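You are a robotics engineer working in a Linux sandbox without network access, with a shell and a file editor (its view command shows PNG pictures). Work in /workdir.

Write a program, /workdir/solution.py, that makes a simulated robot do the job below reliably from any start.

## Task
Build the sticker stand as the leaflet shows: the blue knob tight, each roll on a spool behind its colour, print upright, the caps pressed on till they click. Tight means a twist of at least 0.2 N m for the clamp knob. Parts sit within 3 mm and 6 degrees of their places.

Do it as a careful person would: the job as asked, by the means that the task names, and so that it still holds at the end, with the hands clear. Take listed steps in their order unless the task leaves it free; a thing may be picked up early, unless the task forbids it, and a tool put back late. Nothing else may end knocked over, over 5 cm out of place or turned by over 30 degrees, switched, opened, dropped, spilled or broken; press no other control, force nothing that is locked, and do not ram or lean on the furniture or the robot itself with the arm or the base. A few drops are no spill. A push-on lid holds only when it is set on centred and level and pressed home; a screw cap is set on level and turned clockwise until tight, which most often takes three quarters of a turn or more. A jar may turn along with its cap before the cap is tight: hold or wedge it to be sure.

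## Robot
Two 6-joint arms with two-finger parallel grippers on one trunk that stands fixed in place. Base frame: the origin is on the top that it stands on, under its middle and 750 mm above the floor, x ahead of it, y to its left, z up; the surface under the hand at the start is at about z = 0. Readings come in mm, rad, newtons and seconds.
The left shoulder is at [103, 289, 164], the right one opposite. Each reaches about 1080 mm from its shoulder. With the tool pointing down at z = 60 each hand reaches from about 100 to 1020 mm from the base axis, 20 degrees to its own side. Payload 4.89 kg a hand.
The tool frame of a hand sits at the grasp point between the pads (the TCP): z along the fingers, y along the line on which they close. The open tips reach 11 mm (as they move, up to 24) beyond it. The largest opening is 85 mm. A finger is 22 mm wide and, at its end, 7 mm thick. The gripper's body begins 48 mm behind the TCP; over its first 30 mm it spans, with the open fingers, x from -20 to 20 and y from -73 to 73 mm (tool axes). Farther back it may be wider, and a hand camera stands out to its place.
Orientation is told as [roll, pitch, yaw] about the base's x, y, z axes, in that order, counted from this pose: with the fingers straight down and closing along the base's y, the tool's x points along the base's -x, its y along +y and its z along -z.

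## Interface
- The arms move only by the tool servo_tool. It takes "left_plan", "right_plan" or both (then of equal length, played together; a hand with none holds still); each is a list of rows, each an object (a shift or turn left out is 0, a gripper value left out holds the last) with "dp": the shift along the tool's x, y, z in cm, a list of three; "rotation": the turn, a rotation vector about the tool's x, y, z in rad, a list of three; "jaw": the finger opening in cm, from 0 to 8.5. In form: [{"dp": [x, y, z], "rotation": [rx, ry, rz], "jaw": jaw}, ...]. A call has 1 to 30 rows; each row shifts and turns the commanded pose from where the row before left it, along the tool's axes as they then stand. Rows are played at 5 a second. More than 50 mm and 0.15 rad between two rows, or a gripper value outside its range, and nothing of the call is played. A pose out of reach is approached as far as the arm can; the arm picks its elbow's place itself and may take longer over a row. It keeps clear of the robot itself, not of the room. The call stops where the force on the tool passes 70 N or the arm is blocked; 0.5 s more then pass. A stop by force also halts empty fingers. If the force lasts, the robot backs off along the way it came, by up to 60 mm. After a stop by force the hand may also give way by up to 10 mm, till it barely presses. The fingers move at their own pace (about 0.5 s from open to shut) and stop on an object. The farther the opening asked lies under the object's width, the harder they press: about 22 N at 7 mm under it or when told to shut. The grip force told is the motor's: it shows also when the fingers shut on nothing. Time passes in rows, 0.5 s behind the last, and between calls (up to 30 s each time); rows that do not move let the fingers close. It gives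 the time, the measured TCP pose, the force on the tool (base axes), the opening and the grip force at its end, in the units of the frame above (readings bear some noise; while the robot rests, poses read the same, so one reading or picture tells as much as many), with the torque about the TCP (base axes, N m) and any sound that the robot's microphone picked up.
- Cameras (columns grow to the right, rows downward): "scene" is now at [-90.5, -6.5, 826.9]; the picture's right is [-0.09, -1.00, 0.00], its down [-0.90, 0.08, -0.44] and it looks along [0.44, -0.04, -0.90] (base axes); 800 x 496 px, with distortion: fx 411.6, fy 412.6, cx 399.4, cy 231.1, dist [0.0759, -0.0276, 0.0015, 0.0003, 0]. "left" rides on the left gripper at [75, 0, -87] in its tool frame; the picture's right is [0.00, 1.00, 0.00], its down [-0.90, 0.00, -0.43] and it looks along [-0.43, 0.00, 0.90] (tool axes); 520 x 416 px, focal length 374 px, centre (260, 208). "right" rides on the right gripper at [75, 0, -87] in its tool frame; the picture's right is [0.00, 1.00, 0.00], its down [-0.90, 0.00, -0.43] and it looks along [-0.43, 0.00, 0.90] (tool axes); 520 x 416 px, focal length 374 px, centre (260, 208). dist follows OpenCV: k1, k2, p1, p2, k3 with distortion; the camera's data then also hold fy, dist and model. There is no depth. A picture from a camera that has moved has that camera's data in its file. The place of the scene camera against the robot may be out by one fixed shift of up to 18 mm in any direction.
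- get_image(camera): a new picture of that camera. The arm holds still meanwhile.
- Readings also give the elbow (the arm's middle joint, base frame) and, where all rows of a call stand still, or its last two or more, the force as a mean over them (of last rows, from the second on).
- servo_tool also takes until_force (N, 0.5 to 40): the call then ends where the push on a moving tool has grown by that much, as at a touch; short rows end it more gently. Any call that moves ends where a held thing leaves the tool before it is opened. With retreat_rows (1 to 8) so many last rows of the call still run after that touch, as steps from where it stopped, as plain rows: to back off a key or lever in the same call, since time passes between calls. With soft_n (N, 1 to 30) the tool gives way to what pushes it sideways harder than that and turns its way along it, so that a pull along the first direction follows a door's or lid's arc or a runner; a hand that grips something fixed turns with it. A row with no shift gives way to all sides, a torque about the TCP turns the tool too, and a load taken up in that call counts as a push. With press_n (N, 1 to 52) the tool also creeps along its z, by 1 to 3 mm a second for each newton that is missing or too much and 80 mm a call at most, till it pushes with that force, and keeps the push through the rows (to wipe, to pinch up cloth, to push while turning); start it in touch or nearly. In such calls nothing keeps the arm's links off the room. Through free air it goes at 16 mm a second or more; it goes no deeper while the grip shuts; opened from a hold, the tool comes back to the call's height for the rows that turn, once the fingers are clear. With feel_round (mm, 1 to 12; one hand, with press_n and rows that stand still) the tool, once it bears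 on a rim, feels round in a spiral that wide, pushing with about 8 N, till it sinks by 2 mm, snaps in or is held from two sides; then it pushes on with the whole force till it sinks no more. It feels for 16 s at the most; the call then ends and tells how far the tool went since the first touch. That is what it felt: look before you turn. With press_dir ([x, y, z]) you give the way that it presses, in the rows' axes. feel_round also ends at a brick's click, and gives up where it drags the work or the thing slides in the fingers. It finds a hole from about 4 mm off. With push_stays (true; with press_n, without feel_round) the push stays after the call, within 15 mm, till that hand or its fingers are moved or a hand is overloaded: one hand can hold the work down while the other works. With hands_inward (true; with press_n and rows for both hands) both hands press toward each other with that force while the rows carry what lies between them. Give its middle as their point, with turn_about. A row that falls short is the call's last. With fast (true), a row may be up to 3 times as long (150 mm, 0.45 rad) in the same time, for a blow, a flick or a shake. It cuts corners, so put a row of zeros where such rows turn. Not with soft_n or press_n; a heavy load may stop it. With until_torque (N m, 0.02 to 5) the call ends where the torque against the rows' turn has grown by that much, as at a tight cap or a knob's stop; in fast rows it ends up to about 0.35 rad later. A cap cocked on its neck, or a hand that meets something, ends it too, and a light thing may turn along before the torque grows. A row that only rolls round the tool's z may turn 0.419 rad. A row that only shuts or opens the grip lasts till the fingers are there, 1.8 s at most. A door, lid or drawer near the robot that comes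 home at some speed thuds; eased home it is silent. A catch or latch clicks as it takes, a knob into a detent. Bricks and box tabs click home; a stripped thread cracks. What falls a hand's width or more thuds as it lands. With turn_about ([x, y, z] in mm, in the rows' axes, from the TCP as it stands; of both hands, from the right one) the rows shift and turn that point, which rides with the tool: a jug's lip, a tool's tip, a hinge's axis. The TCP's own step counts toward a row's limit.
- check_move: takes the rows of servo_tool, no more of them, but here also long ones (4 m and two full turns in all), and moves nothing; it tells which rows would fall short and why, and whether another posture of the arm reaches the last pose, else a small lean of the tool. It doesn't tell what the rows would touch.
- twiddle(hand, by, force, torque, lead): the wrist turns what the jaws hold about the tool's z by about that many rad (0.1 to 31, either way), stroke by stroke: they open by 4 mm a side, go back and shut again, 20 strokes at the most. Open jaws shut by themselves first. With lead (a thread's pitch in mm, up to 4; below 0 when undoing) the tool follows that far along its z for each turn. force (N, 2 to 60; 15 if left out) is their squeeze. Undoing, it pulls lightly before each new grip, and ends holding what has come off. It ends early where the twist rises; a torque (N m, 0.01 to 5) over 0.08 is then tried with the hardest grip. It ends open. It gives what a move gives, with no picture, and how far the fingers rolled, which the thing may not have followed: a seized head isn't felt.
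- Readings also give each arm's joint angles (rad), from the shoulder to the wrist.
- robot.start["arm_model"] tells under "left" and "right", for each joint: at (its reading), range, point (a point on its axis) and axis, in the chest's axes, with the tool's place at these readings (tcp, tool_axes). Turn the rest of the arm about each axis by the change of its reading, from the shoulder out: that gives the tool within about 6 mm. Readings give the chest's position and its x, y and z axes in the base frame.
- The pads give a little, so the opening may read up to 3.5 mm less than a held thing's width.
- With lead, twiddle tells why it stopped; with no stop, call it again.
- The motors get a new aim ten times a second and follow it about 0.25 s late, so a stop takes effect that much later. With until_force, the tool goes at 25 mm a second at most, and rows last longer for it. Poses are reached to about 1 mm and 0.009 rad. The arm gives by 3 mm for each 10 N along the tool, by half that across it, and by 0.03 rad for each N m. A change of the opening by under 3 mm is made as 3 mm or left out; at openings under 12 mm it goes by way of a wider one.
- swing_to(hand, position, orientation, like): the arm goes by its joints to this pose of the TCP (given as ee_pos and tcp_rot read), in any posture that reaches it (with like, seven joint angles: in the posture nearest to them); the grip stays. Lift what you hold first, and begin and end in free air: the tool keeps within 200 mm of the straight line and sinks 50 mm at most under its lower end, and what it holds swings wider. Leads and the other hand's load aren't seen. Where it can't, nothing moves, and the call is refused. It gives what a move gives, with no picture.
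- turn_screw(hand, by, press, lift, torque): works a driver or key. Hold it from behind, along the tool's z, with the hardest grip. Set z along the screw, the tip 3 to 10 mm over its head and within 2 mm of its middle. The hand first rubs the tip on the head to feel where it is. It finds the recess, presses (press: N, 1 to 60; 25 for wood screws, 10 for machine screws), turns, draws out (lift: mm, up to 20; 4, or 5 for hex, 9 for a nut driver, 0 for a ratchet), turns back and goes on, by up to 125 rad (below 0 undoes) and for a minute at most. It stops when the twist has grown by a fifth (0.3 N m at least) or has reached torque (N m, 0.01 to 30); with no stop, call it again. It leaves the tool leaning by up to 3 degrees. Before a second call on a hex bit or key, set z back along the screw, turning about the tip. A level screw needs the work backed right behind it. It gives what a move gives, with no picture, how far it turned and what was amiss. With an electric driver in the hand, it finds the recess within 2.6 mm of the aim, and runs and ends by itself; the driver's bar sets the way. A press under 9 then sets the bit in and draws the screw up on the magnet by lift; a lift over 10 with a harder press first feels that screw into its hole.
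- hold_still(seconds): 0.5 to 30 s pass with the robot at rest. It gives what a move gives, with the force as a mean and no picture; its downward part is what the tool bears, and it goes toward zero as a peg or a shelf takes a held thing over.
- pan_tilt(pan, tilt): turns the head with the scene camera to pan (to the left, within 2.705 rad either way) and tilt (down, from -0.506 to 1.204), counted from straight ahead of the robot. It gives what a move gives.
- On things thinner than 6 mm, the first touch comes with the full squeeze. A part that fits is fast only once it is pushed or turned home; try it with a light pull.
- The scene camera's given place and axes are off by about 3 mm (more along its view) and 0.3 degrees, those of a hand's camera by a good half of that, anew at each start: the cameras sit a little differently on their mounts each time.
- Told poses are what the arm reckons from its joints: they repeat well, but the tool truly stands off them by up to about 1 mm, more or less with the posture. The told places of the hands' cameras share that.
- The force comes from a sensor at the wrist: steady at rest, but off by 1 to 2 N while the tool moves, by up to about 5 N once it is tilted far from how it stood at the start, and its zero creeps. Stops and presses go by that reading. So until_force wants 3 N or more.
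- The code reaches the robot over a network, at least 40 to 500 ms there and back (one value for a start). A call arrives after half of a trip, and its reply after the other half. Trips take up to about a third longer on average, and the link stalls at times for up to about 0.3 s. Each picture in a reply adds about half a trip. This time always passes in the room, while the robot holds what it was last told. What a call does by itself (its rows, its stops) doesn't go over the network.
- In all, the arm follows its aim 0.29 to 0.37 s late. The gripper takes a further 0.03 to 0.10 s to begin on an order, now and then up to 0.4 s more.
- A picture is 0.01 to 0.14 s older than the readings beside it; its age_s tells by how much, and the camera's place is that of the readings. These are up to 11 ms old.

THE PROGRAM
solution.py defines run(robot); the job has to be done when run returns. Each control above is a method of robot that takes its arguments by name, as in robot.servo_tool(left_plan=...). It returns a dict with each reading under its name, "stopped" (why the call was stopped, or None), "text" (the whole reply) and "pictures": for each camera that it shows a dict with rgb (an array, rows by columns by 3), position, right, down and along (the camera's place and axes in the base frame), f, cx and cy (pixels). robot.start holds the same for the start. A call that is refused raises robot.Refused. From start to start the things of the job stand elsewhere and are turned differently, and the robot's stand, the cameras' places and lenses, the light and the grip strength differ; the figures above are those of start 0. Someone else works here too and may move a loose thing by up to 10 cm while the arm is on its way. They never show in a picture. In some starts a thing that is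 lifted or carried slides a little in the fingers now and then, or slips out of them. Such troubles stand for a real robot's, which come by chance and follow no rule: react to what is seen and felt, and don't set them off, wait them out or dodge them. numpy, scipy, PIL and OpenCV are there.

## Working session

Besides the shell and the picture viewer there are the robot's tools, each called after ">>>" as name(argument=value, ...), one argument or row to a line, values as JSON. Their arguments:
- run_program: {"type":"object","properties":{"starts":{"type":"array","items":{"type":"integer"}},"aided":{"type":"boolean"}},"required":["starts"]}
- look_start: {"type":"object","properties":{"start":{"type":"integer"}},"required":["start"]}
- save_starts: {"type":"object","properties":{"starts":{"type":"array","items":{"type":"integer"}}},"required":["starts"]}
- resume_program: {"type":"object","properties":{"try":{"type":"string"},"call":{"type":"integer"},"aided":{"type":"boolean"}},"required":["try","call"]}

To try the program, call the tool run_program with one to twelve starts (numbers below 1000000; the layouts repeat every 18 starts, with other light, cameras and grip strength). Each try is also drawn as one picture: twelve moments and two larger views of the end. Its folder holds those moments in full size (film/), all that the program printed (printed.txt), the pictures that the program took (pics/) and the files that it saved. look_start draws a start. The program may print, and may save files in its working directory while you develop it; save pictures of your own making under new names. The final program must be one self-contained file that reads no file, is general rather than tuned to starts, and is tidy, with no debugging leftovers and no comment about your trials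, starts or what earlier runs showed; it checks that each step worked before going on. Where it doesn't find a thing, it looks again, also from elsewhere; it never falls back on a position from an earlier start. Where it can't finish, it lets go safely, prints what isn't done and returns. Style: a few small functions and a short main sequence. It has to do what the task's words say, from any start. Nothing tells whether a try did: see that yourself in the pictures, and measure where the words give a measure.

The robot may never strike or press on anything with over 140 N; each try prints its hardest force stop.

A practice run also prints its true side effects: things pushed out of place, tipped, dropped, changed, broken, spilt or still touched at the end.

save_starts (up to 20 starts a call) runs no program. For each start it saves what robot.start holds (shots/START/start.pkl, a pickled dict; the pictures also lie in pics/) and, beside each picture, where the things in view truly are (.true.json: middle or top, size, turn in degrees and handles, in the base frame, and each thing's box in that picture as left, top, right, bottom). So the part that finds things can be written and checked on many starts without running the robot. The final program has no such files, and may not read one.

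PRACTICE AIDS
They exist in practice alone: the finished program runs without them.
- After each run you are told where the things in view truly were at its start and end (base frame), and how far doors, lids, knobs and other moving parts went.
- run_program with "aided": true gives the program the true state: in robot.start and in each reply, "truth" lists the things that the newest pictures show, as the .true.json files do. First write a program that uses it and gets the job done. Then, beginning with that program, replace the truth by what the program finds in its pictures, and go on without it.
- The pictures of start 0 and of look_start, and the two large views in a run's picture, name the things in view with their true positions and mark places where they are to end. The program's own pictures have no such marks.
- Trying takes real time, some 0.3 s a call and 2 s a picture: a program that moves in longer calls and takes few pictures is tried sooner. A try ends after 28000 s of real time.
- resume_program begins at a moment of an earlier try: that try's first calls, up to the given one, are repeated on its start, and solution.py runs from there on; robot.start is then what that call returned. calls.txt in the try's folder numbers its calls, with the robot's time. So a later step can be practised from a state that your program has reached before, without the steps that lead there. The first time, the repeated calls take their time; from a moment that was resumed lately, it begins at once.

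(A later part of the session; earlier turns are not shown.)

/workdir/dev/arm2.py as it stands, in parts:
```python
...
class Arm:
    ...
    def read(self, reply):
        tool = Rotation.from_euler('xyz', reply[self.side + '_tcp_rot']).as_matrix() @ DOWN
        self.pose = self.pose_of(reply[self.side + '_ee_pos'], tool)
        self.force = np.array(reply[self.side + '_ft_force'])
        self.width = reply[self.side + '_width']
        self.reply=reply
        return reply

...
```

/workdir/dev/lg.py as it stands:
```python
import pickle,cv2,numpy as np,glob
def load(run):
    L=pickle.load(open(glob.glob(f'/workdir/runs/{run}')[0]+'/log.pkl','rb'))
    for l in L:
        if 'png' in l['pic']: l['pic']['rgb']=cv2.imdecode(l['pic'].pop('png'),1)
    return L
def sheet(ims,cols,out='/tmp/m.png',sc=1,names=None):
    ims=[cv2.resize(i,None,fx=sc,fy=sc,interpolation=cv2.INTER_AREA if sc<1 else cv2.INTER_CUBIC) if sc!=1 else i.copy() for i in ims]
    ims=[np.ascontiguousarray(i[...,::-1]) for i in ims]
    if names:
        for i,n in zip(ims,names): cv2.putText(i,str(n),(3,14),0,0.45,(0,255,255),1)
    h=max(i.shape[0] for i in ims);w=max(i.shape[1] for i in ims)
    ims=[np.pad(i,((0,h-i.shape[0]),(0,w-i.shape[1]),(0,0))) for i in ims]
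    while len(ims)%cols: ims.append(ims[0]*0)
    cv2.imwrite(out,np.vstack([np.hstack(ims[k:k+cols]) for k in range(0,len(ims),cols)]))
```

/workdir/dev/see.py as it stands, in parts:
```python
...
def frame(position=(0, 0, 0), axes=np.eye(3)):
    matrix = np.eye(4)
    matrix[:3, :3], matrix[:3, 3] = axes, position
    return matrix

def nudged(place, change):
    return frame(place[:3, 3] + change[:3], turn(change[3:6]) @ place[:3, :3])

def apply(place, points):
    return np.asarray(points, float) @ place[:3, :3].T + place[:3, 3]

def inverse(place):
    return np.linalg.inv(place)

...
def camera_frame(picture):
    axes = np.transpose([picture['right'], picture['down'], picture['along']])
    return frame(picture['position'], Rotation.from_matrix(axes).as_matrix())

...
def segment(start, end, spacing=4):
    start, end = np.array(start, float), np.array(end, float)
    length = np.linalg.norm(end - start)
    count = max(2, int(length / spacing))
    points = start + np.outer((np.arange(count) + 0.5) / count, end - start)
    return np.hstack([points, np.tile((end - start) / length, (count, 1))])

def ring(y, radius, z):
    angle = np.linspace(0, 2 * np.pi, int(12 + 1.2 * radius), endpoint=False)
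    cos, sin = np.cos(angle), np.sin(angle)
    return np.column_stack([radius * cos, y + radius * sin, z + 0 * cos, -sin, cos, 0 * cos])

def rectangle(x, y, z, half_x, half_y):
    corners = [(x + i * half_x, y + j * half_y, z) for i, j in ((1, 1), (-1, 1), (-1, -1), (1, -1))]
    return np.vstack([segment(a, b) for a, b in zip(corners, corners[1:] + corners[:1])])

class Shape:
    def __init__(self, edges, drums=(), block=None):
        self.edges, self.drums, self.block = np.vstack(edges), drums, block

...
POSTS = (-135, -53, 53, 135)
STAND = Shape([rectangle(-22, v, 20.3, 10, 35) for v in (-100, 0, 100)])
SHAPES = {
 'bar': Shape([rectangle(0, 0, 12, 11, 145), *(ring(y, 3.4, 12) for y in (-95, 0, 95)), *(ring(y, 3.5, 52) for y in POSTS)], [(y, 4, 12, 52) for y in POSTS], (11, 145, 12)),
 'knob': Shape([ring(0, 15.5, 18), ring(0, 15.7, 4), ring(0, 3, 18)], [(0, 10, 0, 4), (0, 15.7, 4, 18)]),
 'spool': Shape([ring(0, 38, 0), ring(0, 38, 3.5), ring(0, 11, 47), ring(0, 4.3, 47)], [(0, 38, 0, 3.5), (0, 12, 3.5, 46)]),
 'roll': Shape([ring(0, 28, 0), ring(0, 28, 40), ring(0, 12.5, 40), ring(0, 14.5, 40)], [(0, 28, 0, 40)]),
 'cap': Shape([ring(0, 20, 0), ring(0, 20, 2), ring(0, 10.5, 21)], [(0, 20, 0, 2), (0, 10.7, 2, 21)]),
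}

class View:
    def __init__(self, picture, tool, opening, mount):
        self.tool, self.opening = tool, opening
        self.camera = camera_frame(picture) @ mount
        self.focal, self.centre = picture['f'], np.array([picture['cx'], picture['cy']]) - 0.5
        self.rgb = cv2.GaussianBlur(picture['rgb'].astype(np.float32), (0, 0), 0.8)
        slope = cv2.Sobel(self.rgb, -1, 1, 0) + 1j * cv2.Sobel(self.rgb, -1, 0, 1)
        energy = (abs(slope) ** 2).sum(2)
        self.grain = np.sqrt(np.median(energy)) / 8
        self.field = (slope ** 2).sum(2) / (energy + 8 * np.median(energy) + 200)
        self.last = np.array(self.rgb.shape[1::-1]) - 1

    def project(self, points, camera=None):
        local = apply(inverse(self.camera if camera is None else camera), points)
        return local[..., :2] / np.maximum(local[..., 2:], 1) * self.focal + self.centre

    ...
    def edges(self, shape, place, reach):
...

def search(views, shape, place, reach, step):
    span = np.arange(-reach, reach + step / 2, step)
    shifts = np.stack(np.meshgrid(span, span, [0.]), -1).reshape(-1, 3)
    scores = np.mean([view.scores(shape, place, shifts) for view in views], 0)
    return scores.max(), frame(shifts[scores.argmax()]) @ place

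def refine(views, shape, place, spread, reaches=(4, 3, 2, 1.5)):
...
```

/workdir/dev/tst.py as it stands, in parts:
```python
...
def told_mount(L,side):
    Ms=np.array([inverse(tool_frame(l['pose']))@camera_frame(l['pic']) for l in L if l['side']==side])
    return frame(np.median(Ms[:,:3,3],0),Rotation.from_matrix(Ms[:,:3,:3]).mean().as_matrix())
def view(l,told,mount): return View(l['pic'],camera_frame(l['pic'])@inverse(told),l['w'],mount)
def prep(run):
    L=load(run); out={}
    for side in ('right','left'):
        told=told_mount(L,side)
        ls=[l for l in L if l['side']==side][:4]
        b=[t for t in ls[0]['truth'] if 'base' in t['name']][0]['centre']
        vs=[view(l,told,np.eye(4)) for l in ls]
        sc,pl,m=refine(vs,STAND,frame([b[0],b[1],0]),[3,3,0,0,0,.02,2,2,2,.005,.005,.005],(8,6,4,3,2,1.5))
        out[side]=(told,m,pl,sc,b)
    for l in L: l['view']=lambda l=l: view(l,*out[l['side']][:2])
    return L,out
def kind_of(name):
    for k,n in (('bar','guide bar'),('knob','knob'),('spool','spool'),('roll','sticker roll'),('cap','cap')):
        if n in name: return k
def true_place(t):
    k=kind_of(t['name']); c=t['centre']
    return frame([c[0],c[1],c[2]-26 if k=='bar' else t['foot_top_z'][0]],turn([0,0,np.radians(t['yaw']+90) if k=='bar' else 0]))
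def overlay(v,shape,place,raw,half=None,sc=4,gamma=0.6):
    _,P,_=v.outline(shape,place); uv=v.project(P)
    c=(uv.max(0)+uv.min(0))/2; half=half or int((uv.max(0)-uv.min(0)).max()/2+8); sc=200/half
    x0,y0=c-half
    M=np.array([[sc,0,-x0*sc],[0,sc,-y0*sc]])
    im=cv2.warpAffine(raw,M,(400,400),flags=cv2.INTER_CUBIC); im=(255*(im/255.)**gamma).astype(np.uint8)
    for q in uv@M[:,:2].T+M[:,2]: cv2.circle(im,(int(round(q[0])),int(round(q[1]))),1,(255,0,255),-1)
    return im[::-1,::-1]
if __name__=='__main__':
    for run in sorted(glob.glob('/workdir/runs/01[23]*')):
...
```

View /tmp/m.png

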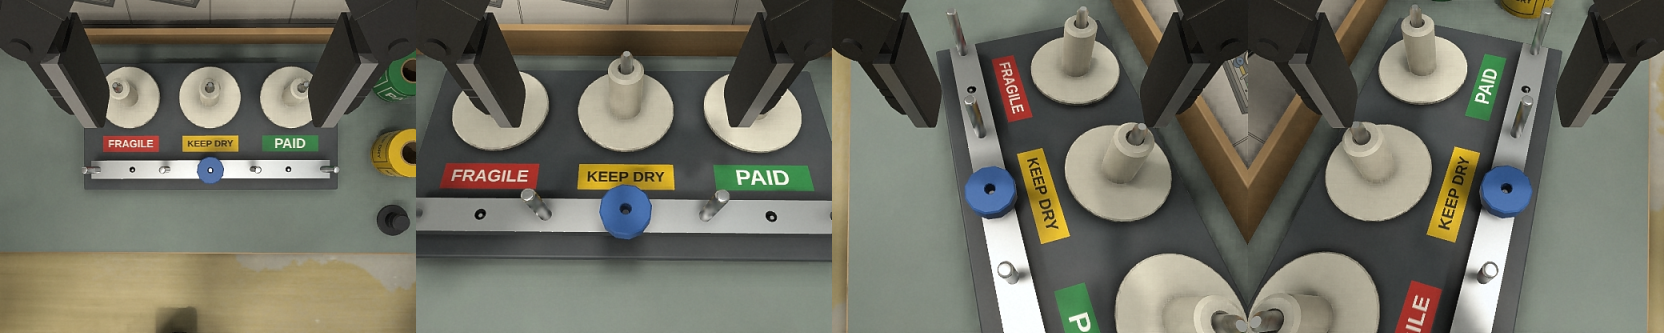

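```bash
cd /workdir; python3 - <<'E'
import re
s=open('dev/see.py').read()
a=s.index("SHAPES = {"); b=s.index("class View")
s=s[:a]+'''SHAPES = {
 'bar': Shape([rectangle(0, 0, 12, 11, 145), *(ring(y, 3.4, 12) for y in (-95, 0, 95)), *(ring(y, 3.5, 52) for y in POSTS)], [(y, 4, 12, 52) for y in POSTS], (11, 145, 12)),
 'knob': Shape([ring(0, 15, 17.7), ring(0, 15.6, 4), ring(0, 3.2, 18)], [(0, 10, 0, 4), (0, 15.6, 4, 17)]),
 'spool': Shape([ring(0, 38, 0), ring(0, 38, 3), ring(0, 10, 47), ring(0, 12, 45), ring(0, 4.5, 47)], [(0, 38, 0, 3), (0, 12, 3, 45.5)]),
 'roll': Shape([ring(0, 27.8, 0.3), ring(0, 27.7, 39.7), ring(0, 12.5, 40), ring(0, 14.5, 40)], [(0, 28, 0, 39.5)]),
 'cap': Shape([ring(0, 20, 0), ring(0, 20, 2), ring(0, 9, 21), ring(0, 11, 19)], [(0, 20, 0, 2), (0, 11, 2, 19.5)]),
}

'''+s[b:]
open('dev/see.py','w').write(s)
E
cat > dev/t4.py <<'E'
from tst import *
for run in sorted(glob.glob('/workdir/runs/01[23]*')):
    L,out=prep(run.split('/')[-1])
    for k in ('spool','roll'):
        o=[]
        for l in [l for l in L if l['tag'] in ('hover '+k,'gripped '+k,'held '+k)][-6:]:
            v=l['view']()
            t=min([t for t in l['truth'] if kind_of(t['name'])==k],key=lambda t:np.linalg.norm(np.array(t['centre'])-l['pose'][:3]))
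            p0=true_place(t)
            sc,p=search([v],SHAPES[k],p0,4,0.4)
            sc,p,_=refine([v],SHAPES[k],p,[2,2,2,0,0,0])
            o.append(f"{l['tag'][:2]} {sc:.2f} y{apply(inverse(v.tool),p[:3,3])[1]:5.2f} t{apply(inverse(v.tool),p0[:3,3])[1]:5.2f} z{p[2,3]-p0[2,3]:5.2f}")
        print(run[-2:],k[:4],'|'.join(o))
E
python3 dev/t4.py
```

```text
t1 spoo ho 0.79 y 0.78 t-0.02 z-1.71|gr 0.62 y 0.40 t-0.19 z-0.93|he 0.64 y 0.55 t-0.57 z-0.82|ho 0.84 y 0.71 t-0.21 z-1.57|gr 0.66 y 0.50 t-0.18 z-0.95|he 0.59 y 0.46 t-0.82 z-1.25
t1 roll ho 0.95 y-1.48 t-0.25 z 0.42|gr 0.86 y-0.91 t 1.00 z 0.19|he 0.84 y-0.87 t 0.21 z-0.29|ho 0.85 y-2.79 t-1.33 z 0.79|gr 0.82 y-0.91 t 0.83 z 0.10|he 0.82 y-0.89 t 0.48 z 0.20
12 spoo ho 0.77 y-0.67 t-1.19 z-1.16|gr 0.58 y 0.37 t 0.14 z-0.35|he 0.62 y 0.54 t 0.17 z-1.01|ho 0.81 y 0.49 t 0.26 z-1.49|gr 0.65 y 0.39 t-0.15 z-0.23|he 0.52 y 0.35 t 0.05 z-0.70
12 roll ho 0.93 y-0.57 t 0.02 z 0.60|gr 0.82 y-0.81 t-0.66 z 0.12|he 0.87 y-0.64 t 0.20 z 0.12|ho 0.80 y-0.33 t 0.17 z 0.24|gr 0.75 y-0.72 t-0.57 z 0.42|he 0.79 y-0.74 t 0.31 z 0.42
20 spoo ho 0.84 y 0.79 t 0.17 z-1.66|gr 0.70 y 0.21 t-0.12 z-0.64|he 0.69 y 0.38 t-0.15 z-0.13|ho 0.83 y 0.44 t-0.04 z-1.44|gr 0.73 y 0.24 t 0.13 z-0.57|he 0.68 y 0.27 t 0.17 z-0.89
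20 roll ho 0.94 y 1.78 t 1.03 z 0.52|gr 0.88 y 0.38 t-0.32 z 0.25|he 0.82 y 0.26 t-0.78 z-0.10|ho 0.82 y-0.37 t-0.92 z 0.44|gr 0.83 y 0.21 t-0.41 z 0.40|he 0.80 y 0.42 t 0.13 z-0.14
21 spoo ho 0.84 y 0.38 t 0.71 z-1.57|gr 0.69 y-0.17 t 0.62 z-0.30|he 0.65 y-0.24 t 0.01 z-0.46|ho 0.87 y-0.21 t 0.37 z-1.78|gr 0.69 y-0.15 t 0.15 z-0.40|he 0.62 y-0.18 t 0.01 z 0.10
21 roll ho 0.92 y-0.66 t-0.85 z 0.36|gr 0.80 y-0.16 t-0.02 z 0.27|he 0.81 y-0.16 t-0.59 z-0.06|ho 0.74 y 0.22 t 0.37 z 0.84|gr 0.74 y-0.24 t-0.54 z 0.52|he 0.79 y-0.21 t 0.08 z 0.31
22 spoo ho 0.83 y-0.19 t-0.47 z-1.51|gr 0.69 y 0.78 t-0.17 z-0.43|he 0.70 y 0.76 t 0.61 z-0.49|ho 0.88 y 1.39 t 1.15 z-1.41|gr 0.74 y 0.91 t 0.22 z-0.52|he 0.65 y 0.92 t 0.41 z-0.05
22 roll ho 0.93 y-0.01 t 0.78 z 0.69|gr 0.84 y-0.47 t 0.32 z 0.66|he 0.83 y-0.43 t 0.57 z 0.36|ho 0.82 y-0.94 t-0.10 z 1.23|gr 0.79 y-0.54 t 0.05 z 0.71|he 0.76 y-0.55 t 0.21 z 0.32
23 spoo ho 0.79 y 0.62 t-0.29 z-1.59|gr 0.61 y 0.65 t-0.47 z-0.79|he 0.64 y 0.59 t-0.01 z-0.91|ho 0.79 y 0.53 t-0.38 z-1.48|gr 0.62 y 0.72 t-0.35 z-0.87|he 0.61 y 0.68 t-0.22 z-0.81
23 roll ho 0.95 y-0.78 t 0.51 z 0.93|gr 0.86 y-0.98 t 0.24 z 0.54|he 0.84 y-1.11 t 0.14 z 0.38|ho 0.83 y-1.35 t-0.23 z 0.58|gr 0.79 y-1.03 t 0.22 z 0.67|he 0.80 y-0.99 t 0.23 z 0.88
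24 spoo ho 0.81 y 1.23 t 0.51 z-1.29|gr 0.65 y 0.17 t-0.26 z-0.53|he 0.61 y 0.11 t-0.96 z-0.73|ho 0.87 y 1.13 t 0.24 z-1.51|gr 0.69 y 0.21 t-0.92 z-0.43|he 0.66 y 0.20 t-0.12 z-0.46
24 roll ho 0.93 y 0.95 t 0.20 z 0.31|gr 0.86 y 0.60 t 0.05 z 0.04|he 0.85 y 0.67 t 0.24 z 0.77|ho 0.82 y 0.69 t-0.01 z 0.09|gr 0.81 y 0.56 t 0.29 z 0.26|he 0.77 y 0.58 t 0.08 z 0.88
25 spoo ho 0.84 y-0.69 t 0.08 z-1.64|gr 0.63 y-0.15 t 0.93 z-0.66|he 0.69 y-0.13 t 0.68 z-0.20|ho 0.88 y-0.31 t 0.48 z-1.48|gr 0.73 y-0.10 t 0.62 z-0.68|he 0.66 y-0.11 t-0.04 z-1.06
25 roll ho 0.96 y 0.49 t 0.68 z-0.07|gr 0.88 y-0.22 t 0.46 z-0.25|he 0.84 y-0.27 t 0.47 z-0.10|ho 0.88 y-0.36 t-0.21 z 0.18|gr 0.82 y-0.35 t 0.32 z-0.39|he 0.77 y-0.34 t 0.37 z 0.25
26 spoo ho 0.80 y 0.07 t 0.04 z-1.78|gr 0.70 y 0.38 t-0.38 z-1.08|he 0.67 y 0.34 t 0.20 z-1.24|ho 0.86 y-0.14 t-0.23 z-2.10|gr 0.73 y 0.34 t-0.18 z-0.91|he 0.68 y 0.34 t-0.29 z-1.52
26 roll ho 0.95 y-1.78 t 0.57 z 1.16|gr 0.88 y-1.46 t 0.49 z 1.11|he 0.86 y-1.50 t 0.66 z 0.11|ho 0.84 y-2.69 t-0.67 z 0.71|gr 0.84 y-1.46 t 1.09 z 0.84|he 0.84 y-1.46 t 0.72 z 1.16
27 spoo ho 0.81 y-0.79 t 0.03 z-1.48|gr 0.67 y-0.47 t 0.23 z-0.51|he 0.59 y-0.33 t 0.58 z-0.90|ho 0.88 y-0.72 t 0.14 z-1.63|gr 0.74 y-0.44 t 0.47 z-0.58|he 0.57 y-0.32 t 0.87 z-0.96
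27 roll ho 0.93 y 0.35 t-0.92 z 0.30|gr 0.87 y 0.82 t-0.60 z 0.25|he 0.81 y 0.93 t-0.55 z 0.41|ho 0.82 y 0.54 t-0.76 z 0.71|gr 0.81 y 0.76 t-0.21 z 0.30|he 0.81 y 0.79 t-0.85 z 0.02
```

```bash
cd /workdir; python3 - <<'E'
import sys; sys.path.insert(0,'dev')
from tst import *
ims=[]
for run,side,i in (('013_start26','right',4),('013_start26','left',4),('013_start27','left',4)):
    L=load(run); l=[l for l in L if l['side']==side][i]; print(l['w'])
    im=l['pic']['rgb'][::-1,::-1][:170]
    im=cv2.resize(im,None,fx=3,fy=3,interpolation=cv2.INTER_CUBIC)
    ims.append((255*(im/255.)**0.6).astype(np.uint8))
sheet(ims,1)
E
```

```text
85.1
85.1
85.1
```

View /tmp/m.png

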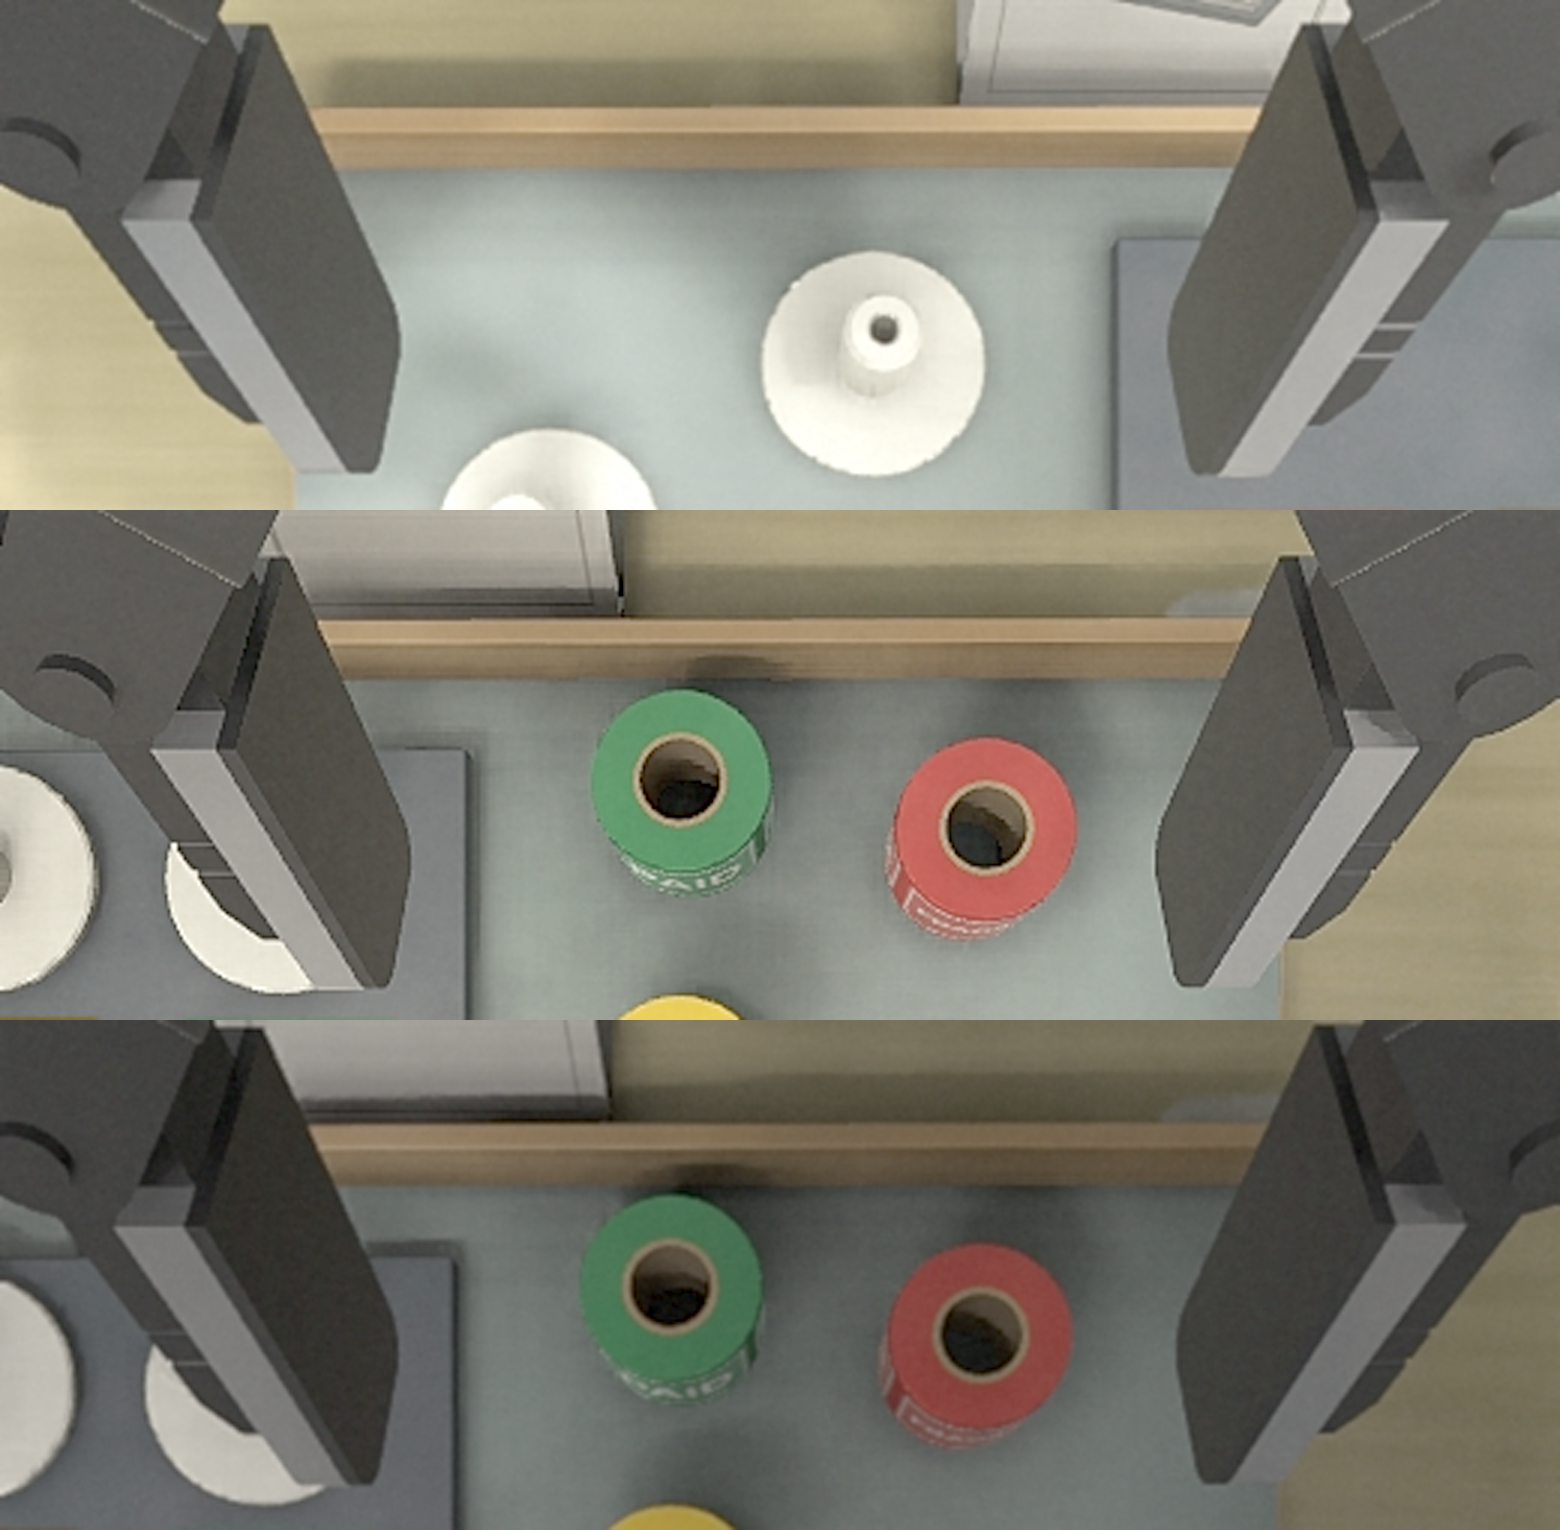

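```bash
cd /workdir; python3 - <<'E'
s=open('dev/see.py').read()
a=s.index("def search(")
s=s[:a]+'''def search(views, shape, places, reach, step):
    spans = [np.arange(-r, r + step / 2, step) for r in reach]
    shifts = np.stack(np.meshgrid(*spans), -1).reshape(-1, 3)
    scores = np.mean([[view.scores(shape, place, shifts) for place in places] for view in views], 0)
    which, shift = np.unravel_index(scores.argmax(), scores.shape)
    return scores.max(), frame(shifts[shift]) @ places[which]

def refine(views, shape, place, spread, reaches=(3, 2, 1.5)):
    guess = np.zeros(6)
    for reach in reaches:
        seen = [view.edges(shape, nudged(place, guess * spread), reach) for view in views]
        def misses(trial):
            moved = nudged(place, trial * spread)
            errors = np.concatenate([((view.project(apply(moved, local)) - found) * normals).sum(1)
                                     for view, (local, found, normals) in zip(views, seen)]) / (reach / 3)
            return np.r_[np.sign(errors) * np.sqrt(np.log1p(errors ** 2)), trial]
        guess = least_squares(misses, guess, max_nfev=30).x
    place = nudged(place, guess * spread)
    return np.mean([view.scores(shape, place)[0] for view in views]), place
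'''
s=s.replace('''    def __init__(self, picture, tool, opening, mount):
        self.tool, self.opening = tool, opening
        self.camera = camera_frame(picture) @ mount
''','''    def __init__(self, picture, tool, mount, opening):
        self.tool, self.camera, self.opening = tool, tool @ mount, opening
''').replace('''    def project(self, points, camera=None):
        local = apply(inverse(self.camera if camera is None else camera), points)''','''    def project(self, points):
        local = apply(inverse(self.camera), points)''')
open('dev/see.py','w').write(s)
s=open('dev/tst.py').read()
s=s.replace("inverse(told),l['w'],mount)","inverse(told),mount,l['w'])")
s=s[:s.index("if __name__")]
open('dev/tst.py','w').write(s)
E
cat > dev/t5.py <<'E'
from tst import *
def fingers(q):
    E=[]
    for s in (-1,1):
        y=42.55
        E+=[segment((-11,s*y,q[0]+1),(-11,s*y,6),2),segment((-7,s*y,q[1]),(8,s*y,q[1]),2),
            segment((q[2],s*q[3],q[4]+1),(q[2],s*q[3],9),2),segment((q[2],s*q[5],q[4]+1),(q[2],s*q[5],9),2),
            segment((q[2],s*44.5,q[4]),(q[2],s*48.5,q[4]),1),segment((q[2],s*43,q[6]),(q[2],s*48,q[6]),1)]
    return E
q=np.array([-26,10.9,11,43.9,-26.6,49,10.9])
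V=[]
for run in sorted(glob.glob('/workdir/runs/01[23]*')):
    L=load(run.split('/')[-1])
    for side in ('right','left'):
        told=told_mount(L,side)
        for l in [l for l in L if l['side']==side][:5:2]:
            v=view(l,told,told); v.opening=300; v.raw=l['pic']['rgb']; v.name=run[-2:]+side[0]; V.append(v)
sh=Shape(fingers(q))
P=[search([v],sh,[v.tool],(5,5,7),0.5)[1] for v in V]
SP=np.array([3,3,3,.003,.003,.003])
for it in range(5):
    sh=Shape(fingers(q))
    R=[refine([v],sh,p,SP) for v,p in zip(V,P)]; P=[r[1] for r in R]
    N=len(sh.edges)
    obs=[]
    for v,p in zip(V,P):
        loc,found,n=v.edges(sh,p,3 if it<2 else 1.5)
        idx=[np.argmin(np.abs(sh.edges[:,:3]-a).sum(1)) for a in loc]; obs.append((idx,found,n))
    sizes=[len(e) for e in fingers(q)]
    def pts(qq):
        out=[]
        for e,n in zip(fingers(qq),sizes):
            t=np.linspace(0,1,n)[:,None]; out.append(e[0,:3]*(1-t)+e[-1,:3]*t)
        return np.vstack(out)
    def res(x):
        X=pts(x[:7]); r=[]
        for i,(v,o) in enumerate(zip(V,obs)):
            d=x[7+6*i:13+6*i]
            r.append(((v.project(apply(v.tool@nudged(np.eye(4),d*SP),X[o[0]]))-o[1])*o[2]).sum(1)*3); r.append(d*.5)
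        return np.concatenate(r)
    x0=np.r_[q,np.concatenate([np.r_[(inverse(v.tool)@p)[:3,3],Rotation.from_matrix((inverse(v.tool)@p)[:3,:3]).as_rotvec()]/SP for v,p in zip(V,P)])]
    if it in (0,2,4):
        r=least_squares(res,x0,loss='soft_l1',max_nfev=8); q=r.x[:7]; print(q,np.median(abs(r.fun))/3)
        P=[v.tool@nudged(np.eye(4),r.x[7+6*i:13+6*i]*SP) for i,v in enumerate(V)]
D=[]
for v,p in zip(V,P):
    sc,p=refine([v],sh,p,SP); m=inverse(v.tool)@p; D.append(np.r_[m[:3,3],1000*Rotation.from_matrix(m[:3,:3]).as_rotvec(),sc])
D=np.array(D).reshape(-1,3,7)
for v,d in zip(V[::3],D): print(v.name,d.mean(0),d.std(0))
print(D.mean((0,1)))
sheet([overlay(V[i],sh,P[i],V[i].raw) for i in (0,57)],2,sc=2)
E
time python3 dev/t5.py
```

```text
[-63.59  11.32  11.04  43.94 -26.22  49.04  11.21] 0.08112355645069363
[1374.71   11.32   11.24   43.77  -26.47   48.85   10.87] 0.07251442288949159
[11208.97    11.9      9.55    44.74   -24.58    49.92    13.82] 0.24764260911289926
t1r [ 0.87  0.12 -3.48 -2.82 -3.64 -1.78  0.05] [0.05 0.04 0.07 1.81 3.7  2.18 0.03]
t1l [-1.47 -0.72  1.04  0.74 -8.   -0.26 -0.  ] [0.07 0.04 0.13 1.64 5.65 2.04 0.07]
12r [-0.29  1.21 -1.56 -0.86 -0.35  1.59  0.06] [0.05 0.03 0.06 1.68 3.15 1.92 0.02]
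12l [ -0.5    1.6    1.89  -2.74 -11.03  -1.12   0.07] [0.02 0.06 0.02 4.25 1.43 4.44 0.06]
20r [ 1.19 -1.83 -1.18 -0.59  0.48  3.71  0.05] [0.02 0.07 0.06 4.33 2.38 5.02 0.01]
20l [-3.81 -0.11  3.21  0.63 -2.73  4.21  0.01] [0.02 0.05 0.02 3.26 1.32 3.72 0.06]
21r [ 0.17  1.83 -2.13 -4.83  2.99 -0.94  0.04] [0.05 0.04 0.08 1.75 3.55 2.28 0.04]
21l [ 0.22  0.14  2.15  1.68 -5.6   4.13  0.08] [0.03 0.05 0.07 3.93 2.76 4.14 0.06]
22r [ 0.35 -0.13 -2.87 -1.06 -0.57  1.97  0.02] [0.05 0.03 0.08 1.79 4.03 2.06 0.08]
22l [ 0.76 -0.18 -2.45 -1.73 -7.48  1.39  0.08] [0.01 0.05 0.01 3.26 0.45 3.58 0.07]
23r [-0.71  0.13 -1.11 -0.52 -5.15 -0.97  0.07] [0.11 0.03 0.2  2.58 9.22 2.79 0.  ]
23l [-0.03 -0.86  0.61 -0.84 -0.79  0.39  0.06] [ 0.14  0.03  0.24  2.81 10.96  2.72  0.03]
24r [ 1.67 -2.17 -0.74 -4.27 -2.25 -6.55  0.03] [0.03 0.02 0.04 1.23 2.06 1.68 0.02]
24l [-2.41 -0.31  2.84  2.29 -6.17  1.89  0.  ] [0.01 0.07 0.07 3.93 2.15 4.59 0.08]
25r [ 0.8   1.29 -2.95 -2.86  3.63 -2.66  0.03] [0.05 0.05 0.1  3.18 4.42 3.66 0.03]
25l [-1.47 -0.91  3.94  0.61 -9.95  2.96  0.  ] [0.08 0.06 0.12 4.03 5.93 4.84 0.06]
26r [ 1.53 -0.2   0.11 -1.6   3.98 -0.5   0.05] [0.08 0.03 0.15 1.76 6.99 1.59 0.02]
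26l [ 0.3  -1.63  5.39  1.31 -2.77 -1.06  0.01] [0.04 0.04 0.04 2.67 1.9  2.81 0.06]
27r [ 1.34 -0.41 -3.31 -4.69  1.01 -2.03  0.04] [0.03 0.08 0.08 4.06 3.36 4.63 0.03]
27l [ 2.24 -0.08 -0.03  4.06 -4.7   1.27  0.01] [0.02 0.05 0.03 3.11 1.34 3.32 0.08]
[ 0.04 -0.16 -0.03 -0.9  -2.95  0.28  0.04]
real	0m53.779s
user	0m59.519s
sys	0m1.236s
```

View /tmp/m.png

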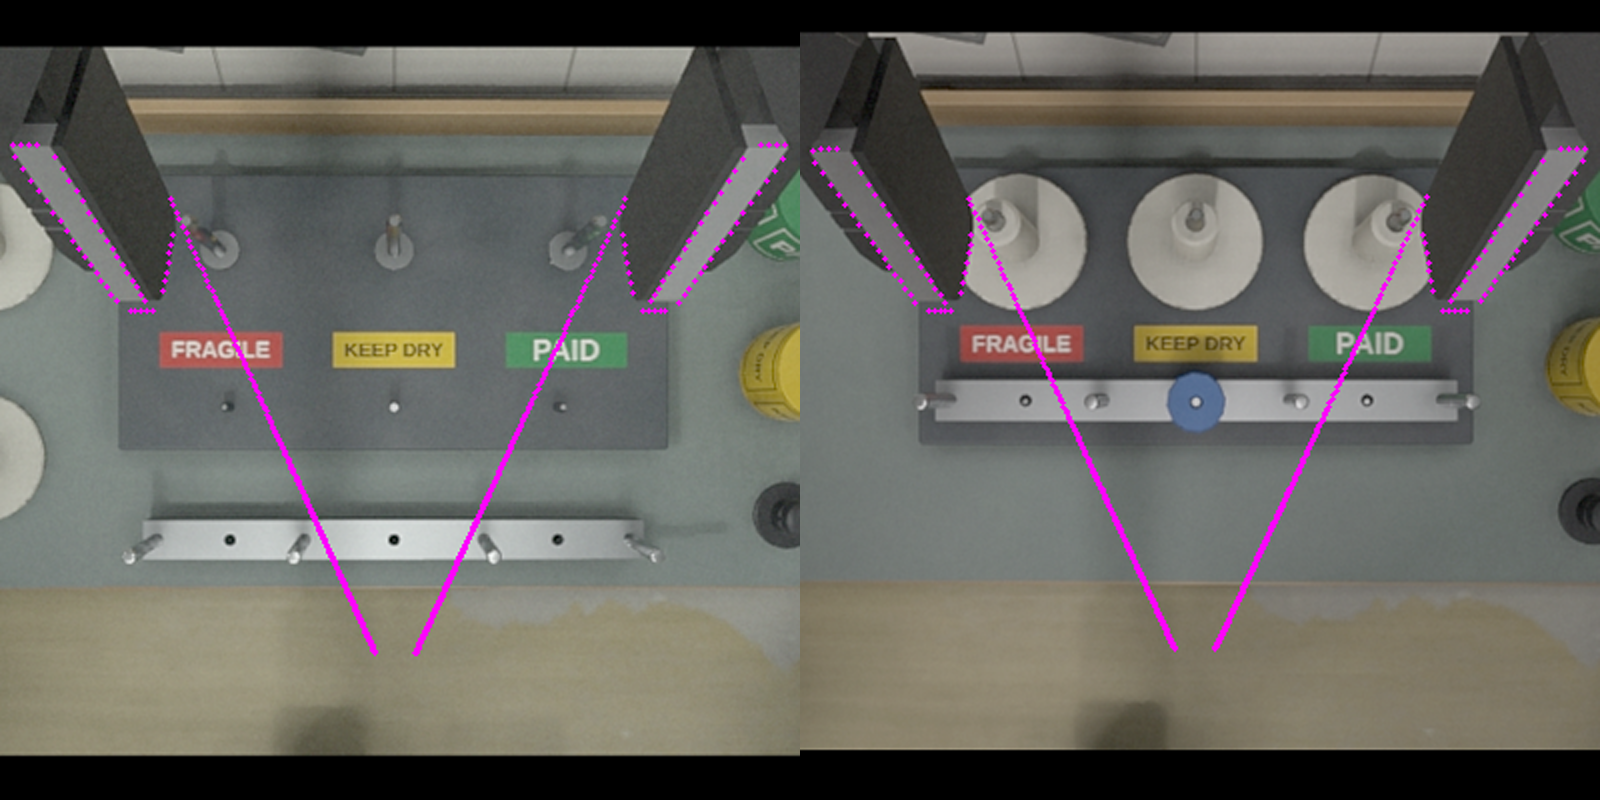

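```bash
cd /workdir; sed -i 's/segment((-11,s\*y,q\[0\]+1)/segment((-11,s*y,-25)/; s/(q\[2\],s\*q\[3\],q\[4\]+1)/(q[2],s*q[3],-25)/; s/(q\[2\],s\*q\[5\],q\[4\]+1)/(q[2],s*q[5],-25)/; s/r.append(d\*.5)/r.append(d*.5); r.append([x[0]+26,(x[2]-11)*10])/' dev/t5.py; time python3 dev/t5.py
```

```text
[-26.    11.17  11.    43.96 -26.36  49.05  11.09] 0.08311555455969738
[-26.    11.28  11.    43.96 -26.25  49.05  11.24] 0.080075404643907
[-26.    11.26  11.    43.96 -26.27  49.05  11.25] 0.08041774725447633
t1r [ 0.85  0.14 -3.43 -1.48 -2.95 -0.16  0.83] [0.01 0.01 0.02 0.2  0.45 0.24 0.01]
t1l [-1.43 -0.71  1.25  1.89 -0.98  0.82  0.86] [0.01 0.01 0.02 0.29 0.9  0.05 0.02]
12r [-0.35  1.24 -1.52  0.49 -1.03  3.06  0.82] [0.   0.01 0.02 0.17 0.51 0.23 0.02]
12l [-0.49  1.6   2.01 -3.06 -7.47 -1.51  0.81] [0.01 0.01 0.02 0.58 0.53 0.4  0.  ]
20r [ 1.12 -1.82 -1.11  0.63  0.67  4.87  0.86] [0.01 0.02 0.02 0.28 0.29 0.62 0.01]
20l [-3.85 -0.11  3.26  0.86 -2.74  4.52  0.83] [0.02 0.01 0.05 0.45 0.88 0.26 0.02]
21r [ 0.06  1.89 -2.19 -2.17 -2.46  2.11  0.85] [0.01 0.01 0.01 0.13 0.74 0.1  0.02]
21l [ 0.21  0.09  2.29 -1.63 -1.93  0.58  0.83] [0.   0.   0.02 0.19 0.35 0.16 0.02]
22r [ 0.26 -0.13 -2.89 -1.06 -4.12  1.92  0.86] [0.   0.02 0.   0.05 0.33 0.52 0.01]
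22l [ 0.78 -0.16 -2.34 -0.88 -3.7   2.45  0.83] [0.01 0.01 0.01 0.35 0.37 0.19 0.01]
23r [-0.73  0.14 -1.03  0.29 -3.57 -0.01  0.83] [0.01 0.01 0.02 0.09 0.17 0.2  0.02]
23l [-0.06 -0.87  0.65 -1.12 -0.84 -0.05  0.84] [0.01 0.01 0.03 0.2  0.62 0.12 0.03]
24r [ 1.63 -2.12 -0.7  -0.9  -2.93 -2.64  0.85] [0.01 0.   0.01 0.11 0.21 0.18 0.01]
24l [-2.46 -0.33  2.87  0.82 -7.18  0.09  0.82] [0.01 0.01 0.04 0.2  1.38 0.19 0.02]
25r [ 0.71  1.32 -2.96 -1.47  0.57 -1.06  0.84] [0.   0.01 0.   0.15 0.06 0.18 0.01]
25l [-1.47 -0.94  4.09 -1.64 -6.34  0.39  0.85] [0.01 0.01 0.01 0.3  0.56 0.42 0.02]
26r [ 1.48 -0.14  0.15  2.24  3.42  3.57  0.85] [0.01 0.01 0.01 0.1  0.41 0.03 0.01]
26l [ 0.29 -1.62  5.53  1.56  0.28 -0.72  0.84] [0.   0.   0.01 0.11 0.09 0.18 0.02]
27r [ 1.28 -0.37 -3.32 -2.65 -1.42  0.3   0.85] [0.01 0.01 0.   0.22 0.32 0.29 0.02]
27l [ 2.23 -0.11  0.02  2.47 -4.15 -0.52  0.83] [0.02 0.01 0.02 0.16 0.94 0.26 0.02]
[ 0.   -0.15  0.03 -0.34 -2.44  0.9   0.84]
real	0m32.157s
user	0m34.781s
sys	0m1.407s
```

```bash
cd /workdir; python3 - <<'E'
s=open('dev/see.py').read()
s=s.replace("SHAPES = {","""PAD_EDGES = [((-11, 42.55, -25), (-11, 42.55, 6)), ((-7, 42.55, 11.26), (8, 42.55, 11.26)),
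             ((11, 43.96, -25), (11, 43.96, 9)), ((11, 49.05, -25), (11, 49.05, 9)),
             ((11, 44.5, -26.3), (11, 48.5, -26.3)), ((11, 43, 11.25), (11, 48, 11.25))]
FINGERS = Shape([segment(*np.multiply(edge, (1, side, 1)), 1.5) for edge in PAD_EDGES for side in (-1, 1)])
SHAPES = {""")
open('dev/see.py','w').write(s)
s=open('dev/tst.py').read()
a=s.index("def prep"); b=s.index("def kind_of")
s=s[:a]+'''import os
def prep(run):
    L=load(run); out={}
    for side in ('right','left'):
        ls=[l for l in L if l['side']==side]
        if not ls: continue
        told=told_mount(L,side)
        v=view(ls[0],told,told); v.opening=300
        sc,p=search([v],FINGERS,[v.tool],(6,5,8),0.6)
        sc,p=refine([v],FINGERS,p,[3,3,3,.002,.002,.002])
        out[side]=(told,inverse(p)@v.camera,sc)
    for l in L: l['view']=lambda l=l: view(l,*out[l['side']][:2])
    return L,out
RUNS=[r.split('/')[-1] for r in sorted(glob.glob('/workdir/runs/01[23]*'))]
'''+s[b:]
open('dev/tst.py','w').write(s)
E
cat > dev/t3.py <<'E'
from tst import *
A=[]
for run in RUNS:
    L,out=prep(run)
    for side in ('right','left'):
        ls=[l for l in L if l['side']==side][:4]
        b=[t for t in ls[0]['truth'] if 'base' in t['name']][0]['centre']
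        o=[]
        for l in ls:
            v=l['view']()
            sc,p=search([v],STAND,[frame([b[0],b[1],0])],(4,4,0),0.7)
            sc,p=refine([v],STAND,p,[3,3,3,.0,.0,.02]); d=apply(p,[-22,0,20])-[b[0]-22,b[1],20]; o.append(f"{d} {p[1,0]*1000:5.1f}"); A.append(d)
        print(run[-2:],side[0],' | '.join(o))
print(np.array(A).reshape(-1,4,3).mean(0),np.array(A).reshape(-1,4,3).std(0))
E
python3 dev/t3.py
```

```text
t1 r [-0.72  0.78  0.52]   1.9 | [0.05 0.41 0.29]   1.6 | [0.21 0.89 0.43]   1.4 | [-0.68  0.65  0.28]   2.6
t1 l [-0.45 -1.66  0.35]   5.1 | [-0.29 -0.99 -0.07]   4.7 | [-0.11 -2.17 -0.28]   3.9 | [ 1.31 -0.69 -0.48]   3.4
12 r [-0.26 -0.48  0.56]   1.0 | [ 0.03 -0.63  0.29]   0.7 | [ 0.56 -0.15  0.04]  -0.1 | [-0.54 -0.08  0.37]   0.4
12 l [1.06 0.19 0.84]   3.1 | [ 0.8   0.21 -0.01]   4.0 | [ 0.17 -0.92  0.13]   3.8 | [ 1.85 -0.35  0.17]   3.8
20 r [0.09 0.13 0.02]  -0.8 | [ 0.54  0.12 -0.05]  -0.9 | [ 0.41  0.82 -0.24]  -1.0 | [-0.25 -0.25 -0.24]  -0.6
20 l [-0.08 -0.12  1.11]  -1.9 | [ 0.19  0.1  -0.01]  -3.0 | [ 1.24 -0.39  0.13]  -3.3 | [ 0.69  1.61 -0.05]  -4.0
21 r [0.15 0.56 0.25]  -1.6 | [0.33 0.   0.03]  -0.7 | [ 0.16 -0.56 -0.41]  -1.2 | [ 0.74 -0.23 -0.02]   1.0
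21 l [-0.47 -0.79 -0.47]   0.2 | [-0.15 -0.08 -0.12]   0.9 | [-1.01  0.93 -0.37]   0.4 | [-0.6  -1.27 -0.48]   1.3
22 r [-0.07  0.06  0.18]  -0.2 | [ 0.11 -0.29 -0.13]   0.4 | [0.5  0.49 0.44]  -0.1 | [-0.8  -0.36  0.25]  -0.0
22 l [ 0.4  -0.59  0.24]   0.8 | [ 0.34 -0.72 -0.14]   0.2 | [ 0.13 -1.25  0.46]  -0.1 | [ 1.01 -0.71  0.34]  -0.2
23 r [-0.01  0.14  1.42]   0.3 | [0.2  0.22 0.55]   0.0 | [0.91 0.55 0.76]  -0.0 | [-0.35  0.89  0.37]  -0.5
23 l [-0.05 -1.41  1.1 ]   4.1 | [-0.04 -1.03  0.47]   6.3 | [-0.27 -2.18  0.15]   4.1 | [ 1.39 -0.81  0.42]   4.2
24 r [-0.02  1.07  0.61]   1.6 | [0.4  0.83 0.51]   1.1 | [0.   0.95 0.66]   1.6 | [-0.29  0.2   0.11]   1.4
24 l [-0.07  0.48  0.15]   1.7 | [-0.21  0.2  -0.49]   1.6 | [ 0.67 -0.46 -0.23]   2.3 | [-0.19  1.07 -0.63]   1.6
25 r [-0.99 -0.06  0.17]  -2.8 | [-0.1  -0.53 -0.62]  -1.5 | [ 0.06 -0.91 -0.85]  -2.0 | [ 0.34 -0.48 -0.86]  -0.8
25 l [-0.38 -0.38 -0.97]   2.3 | [ 0.09  0.08 -0.68]   1.2 | [-1.82  1.23 -0.35]   1.4 | [-1.31 -0.93 -0.58]   1.6
26 r [-1.41 -0.13  0.81]  -1.6 | [-0.19 -0.11 -0.04]  -1.3 | [ 0.43 -0.37  0.09]  -1.3 | [-0.26  0.48 -0.07]  -1.8
26 l [ 1.64 -1.83 -0.42]  -1.5 | [ 0.96 -0.37  0.41]  -1.2 | [-0.69 -0.48 -0.01]  -3.1 | [ 1.45 -1.6   0.95]  -2.2
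27 r [-0.63 -0.47 -0.02]  -0.0 | [ 0.09 -0.46 -0.46]   0.2 | [-0.39 -0.61 -0.65]   0.3 | [ 0.23 -0.94 -0.43]  -0.1
27 l [-0.73  0.31 -0.5 ]   0.7 | [-0.63  0.37 -0.8 ]   1.1 | [-0.55  1.35 -0.39]   1.8 | [-1.75  0.07 -0.66]   0.9
[[-0.15 -0.21  0.3 ]
 [ 0.13 -0.13 -0.05]
 [ 0.03 -0.16 -0.03]
 [ 0.1  -0.19 -0.06]] [[0.66 0.75 0.59]
 [0.36 0.47 0.39]
 [0.68 1.02 0.42]
 [0.95 0.8  0.46]]
```

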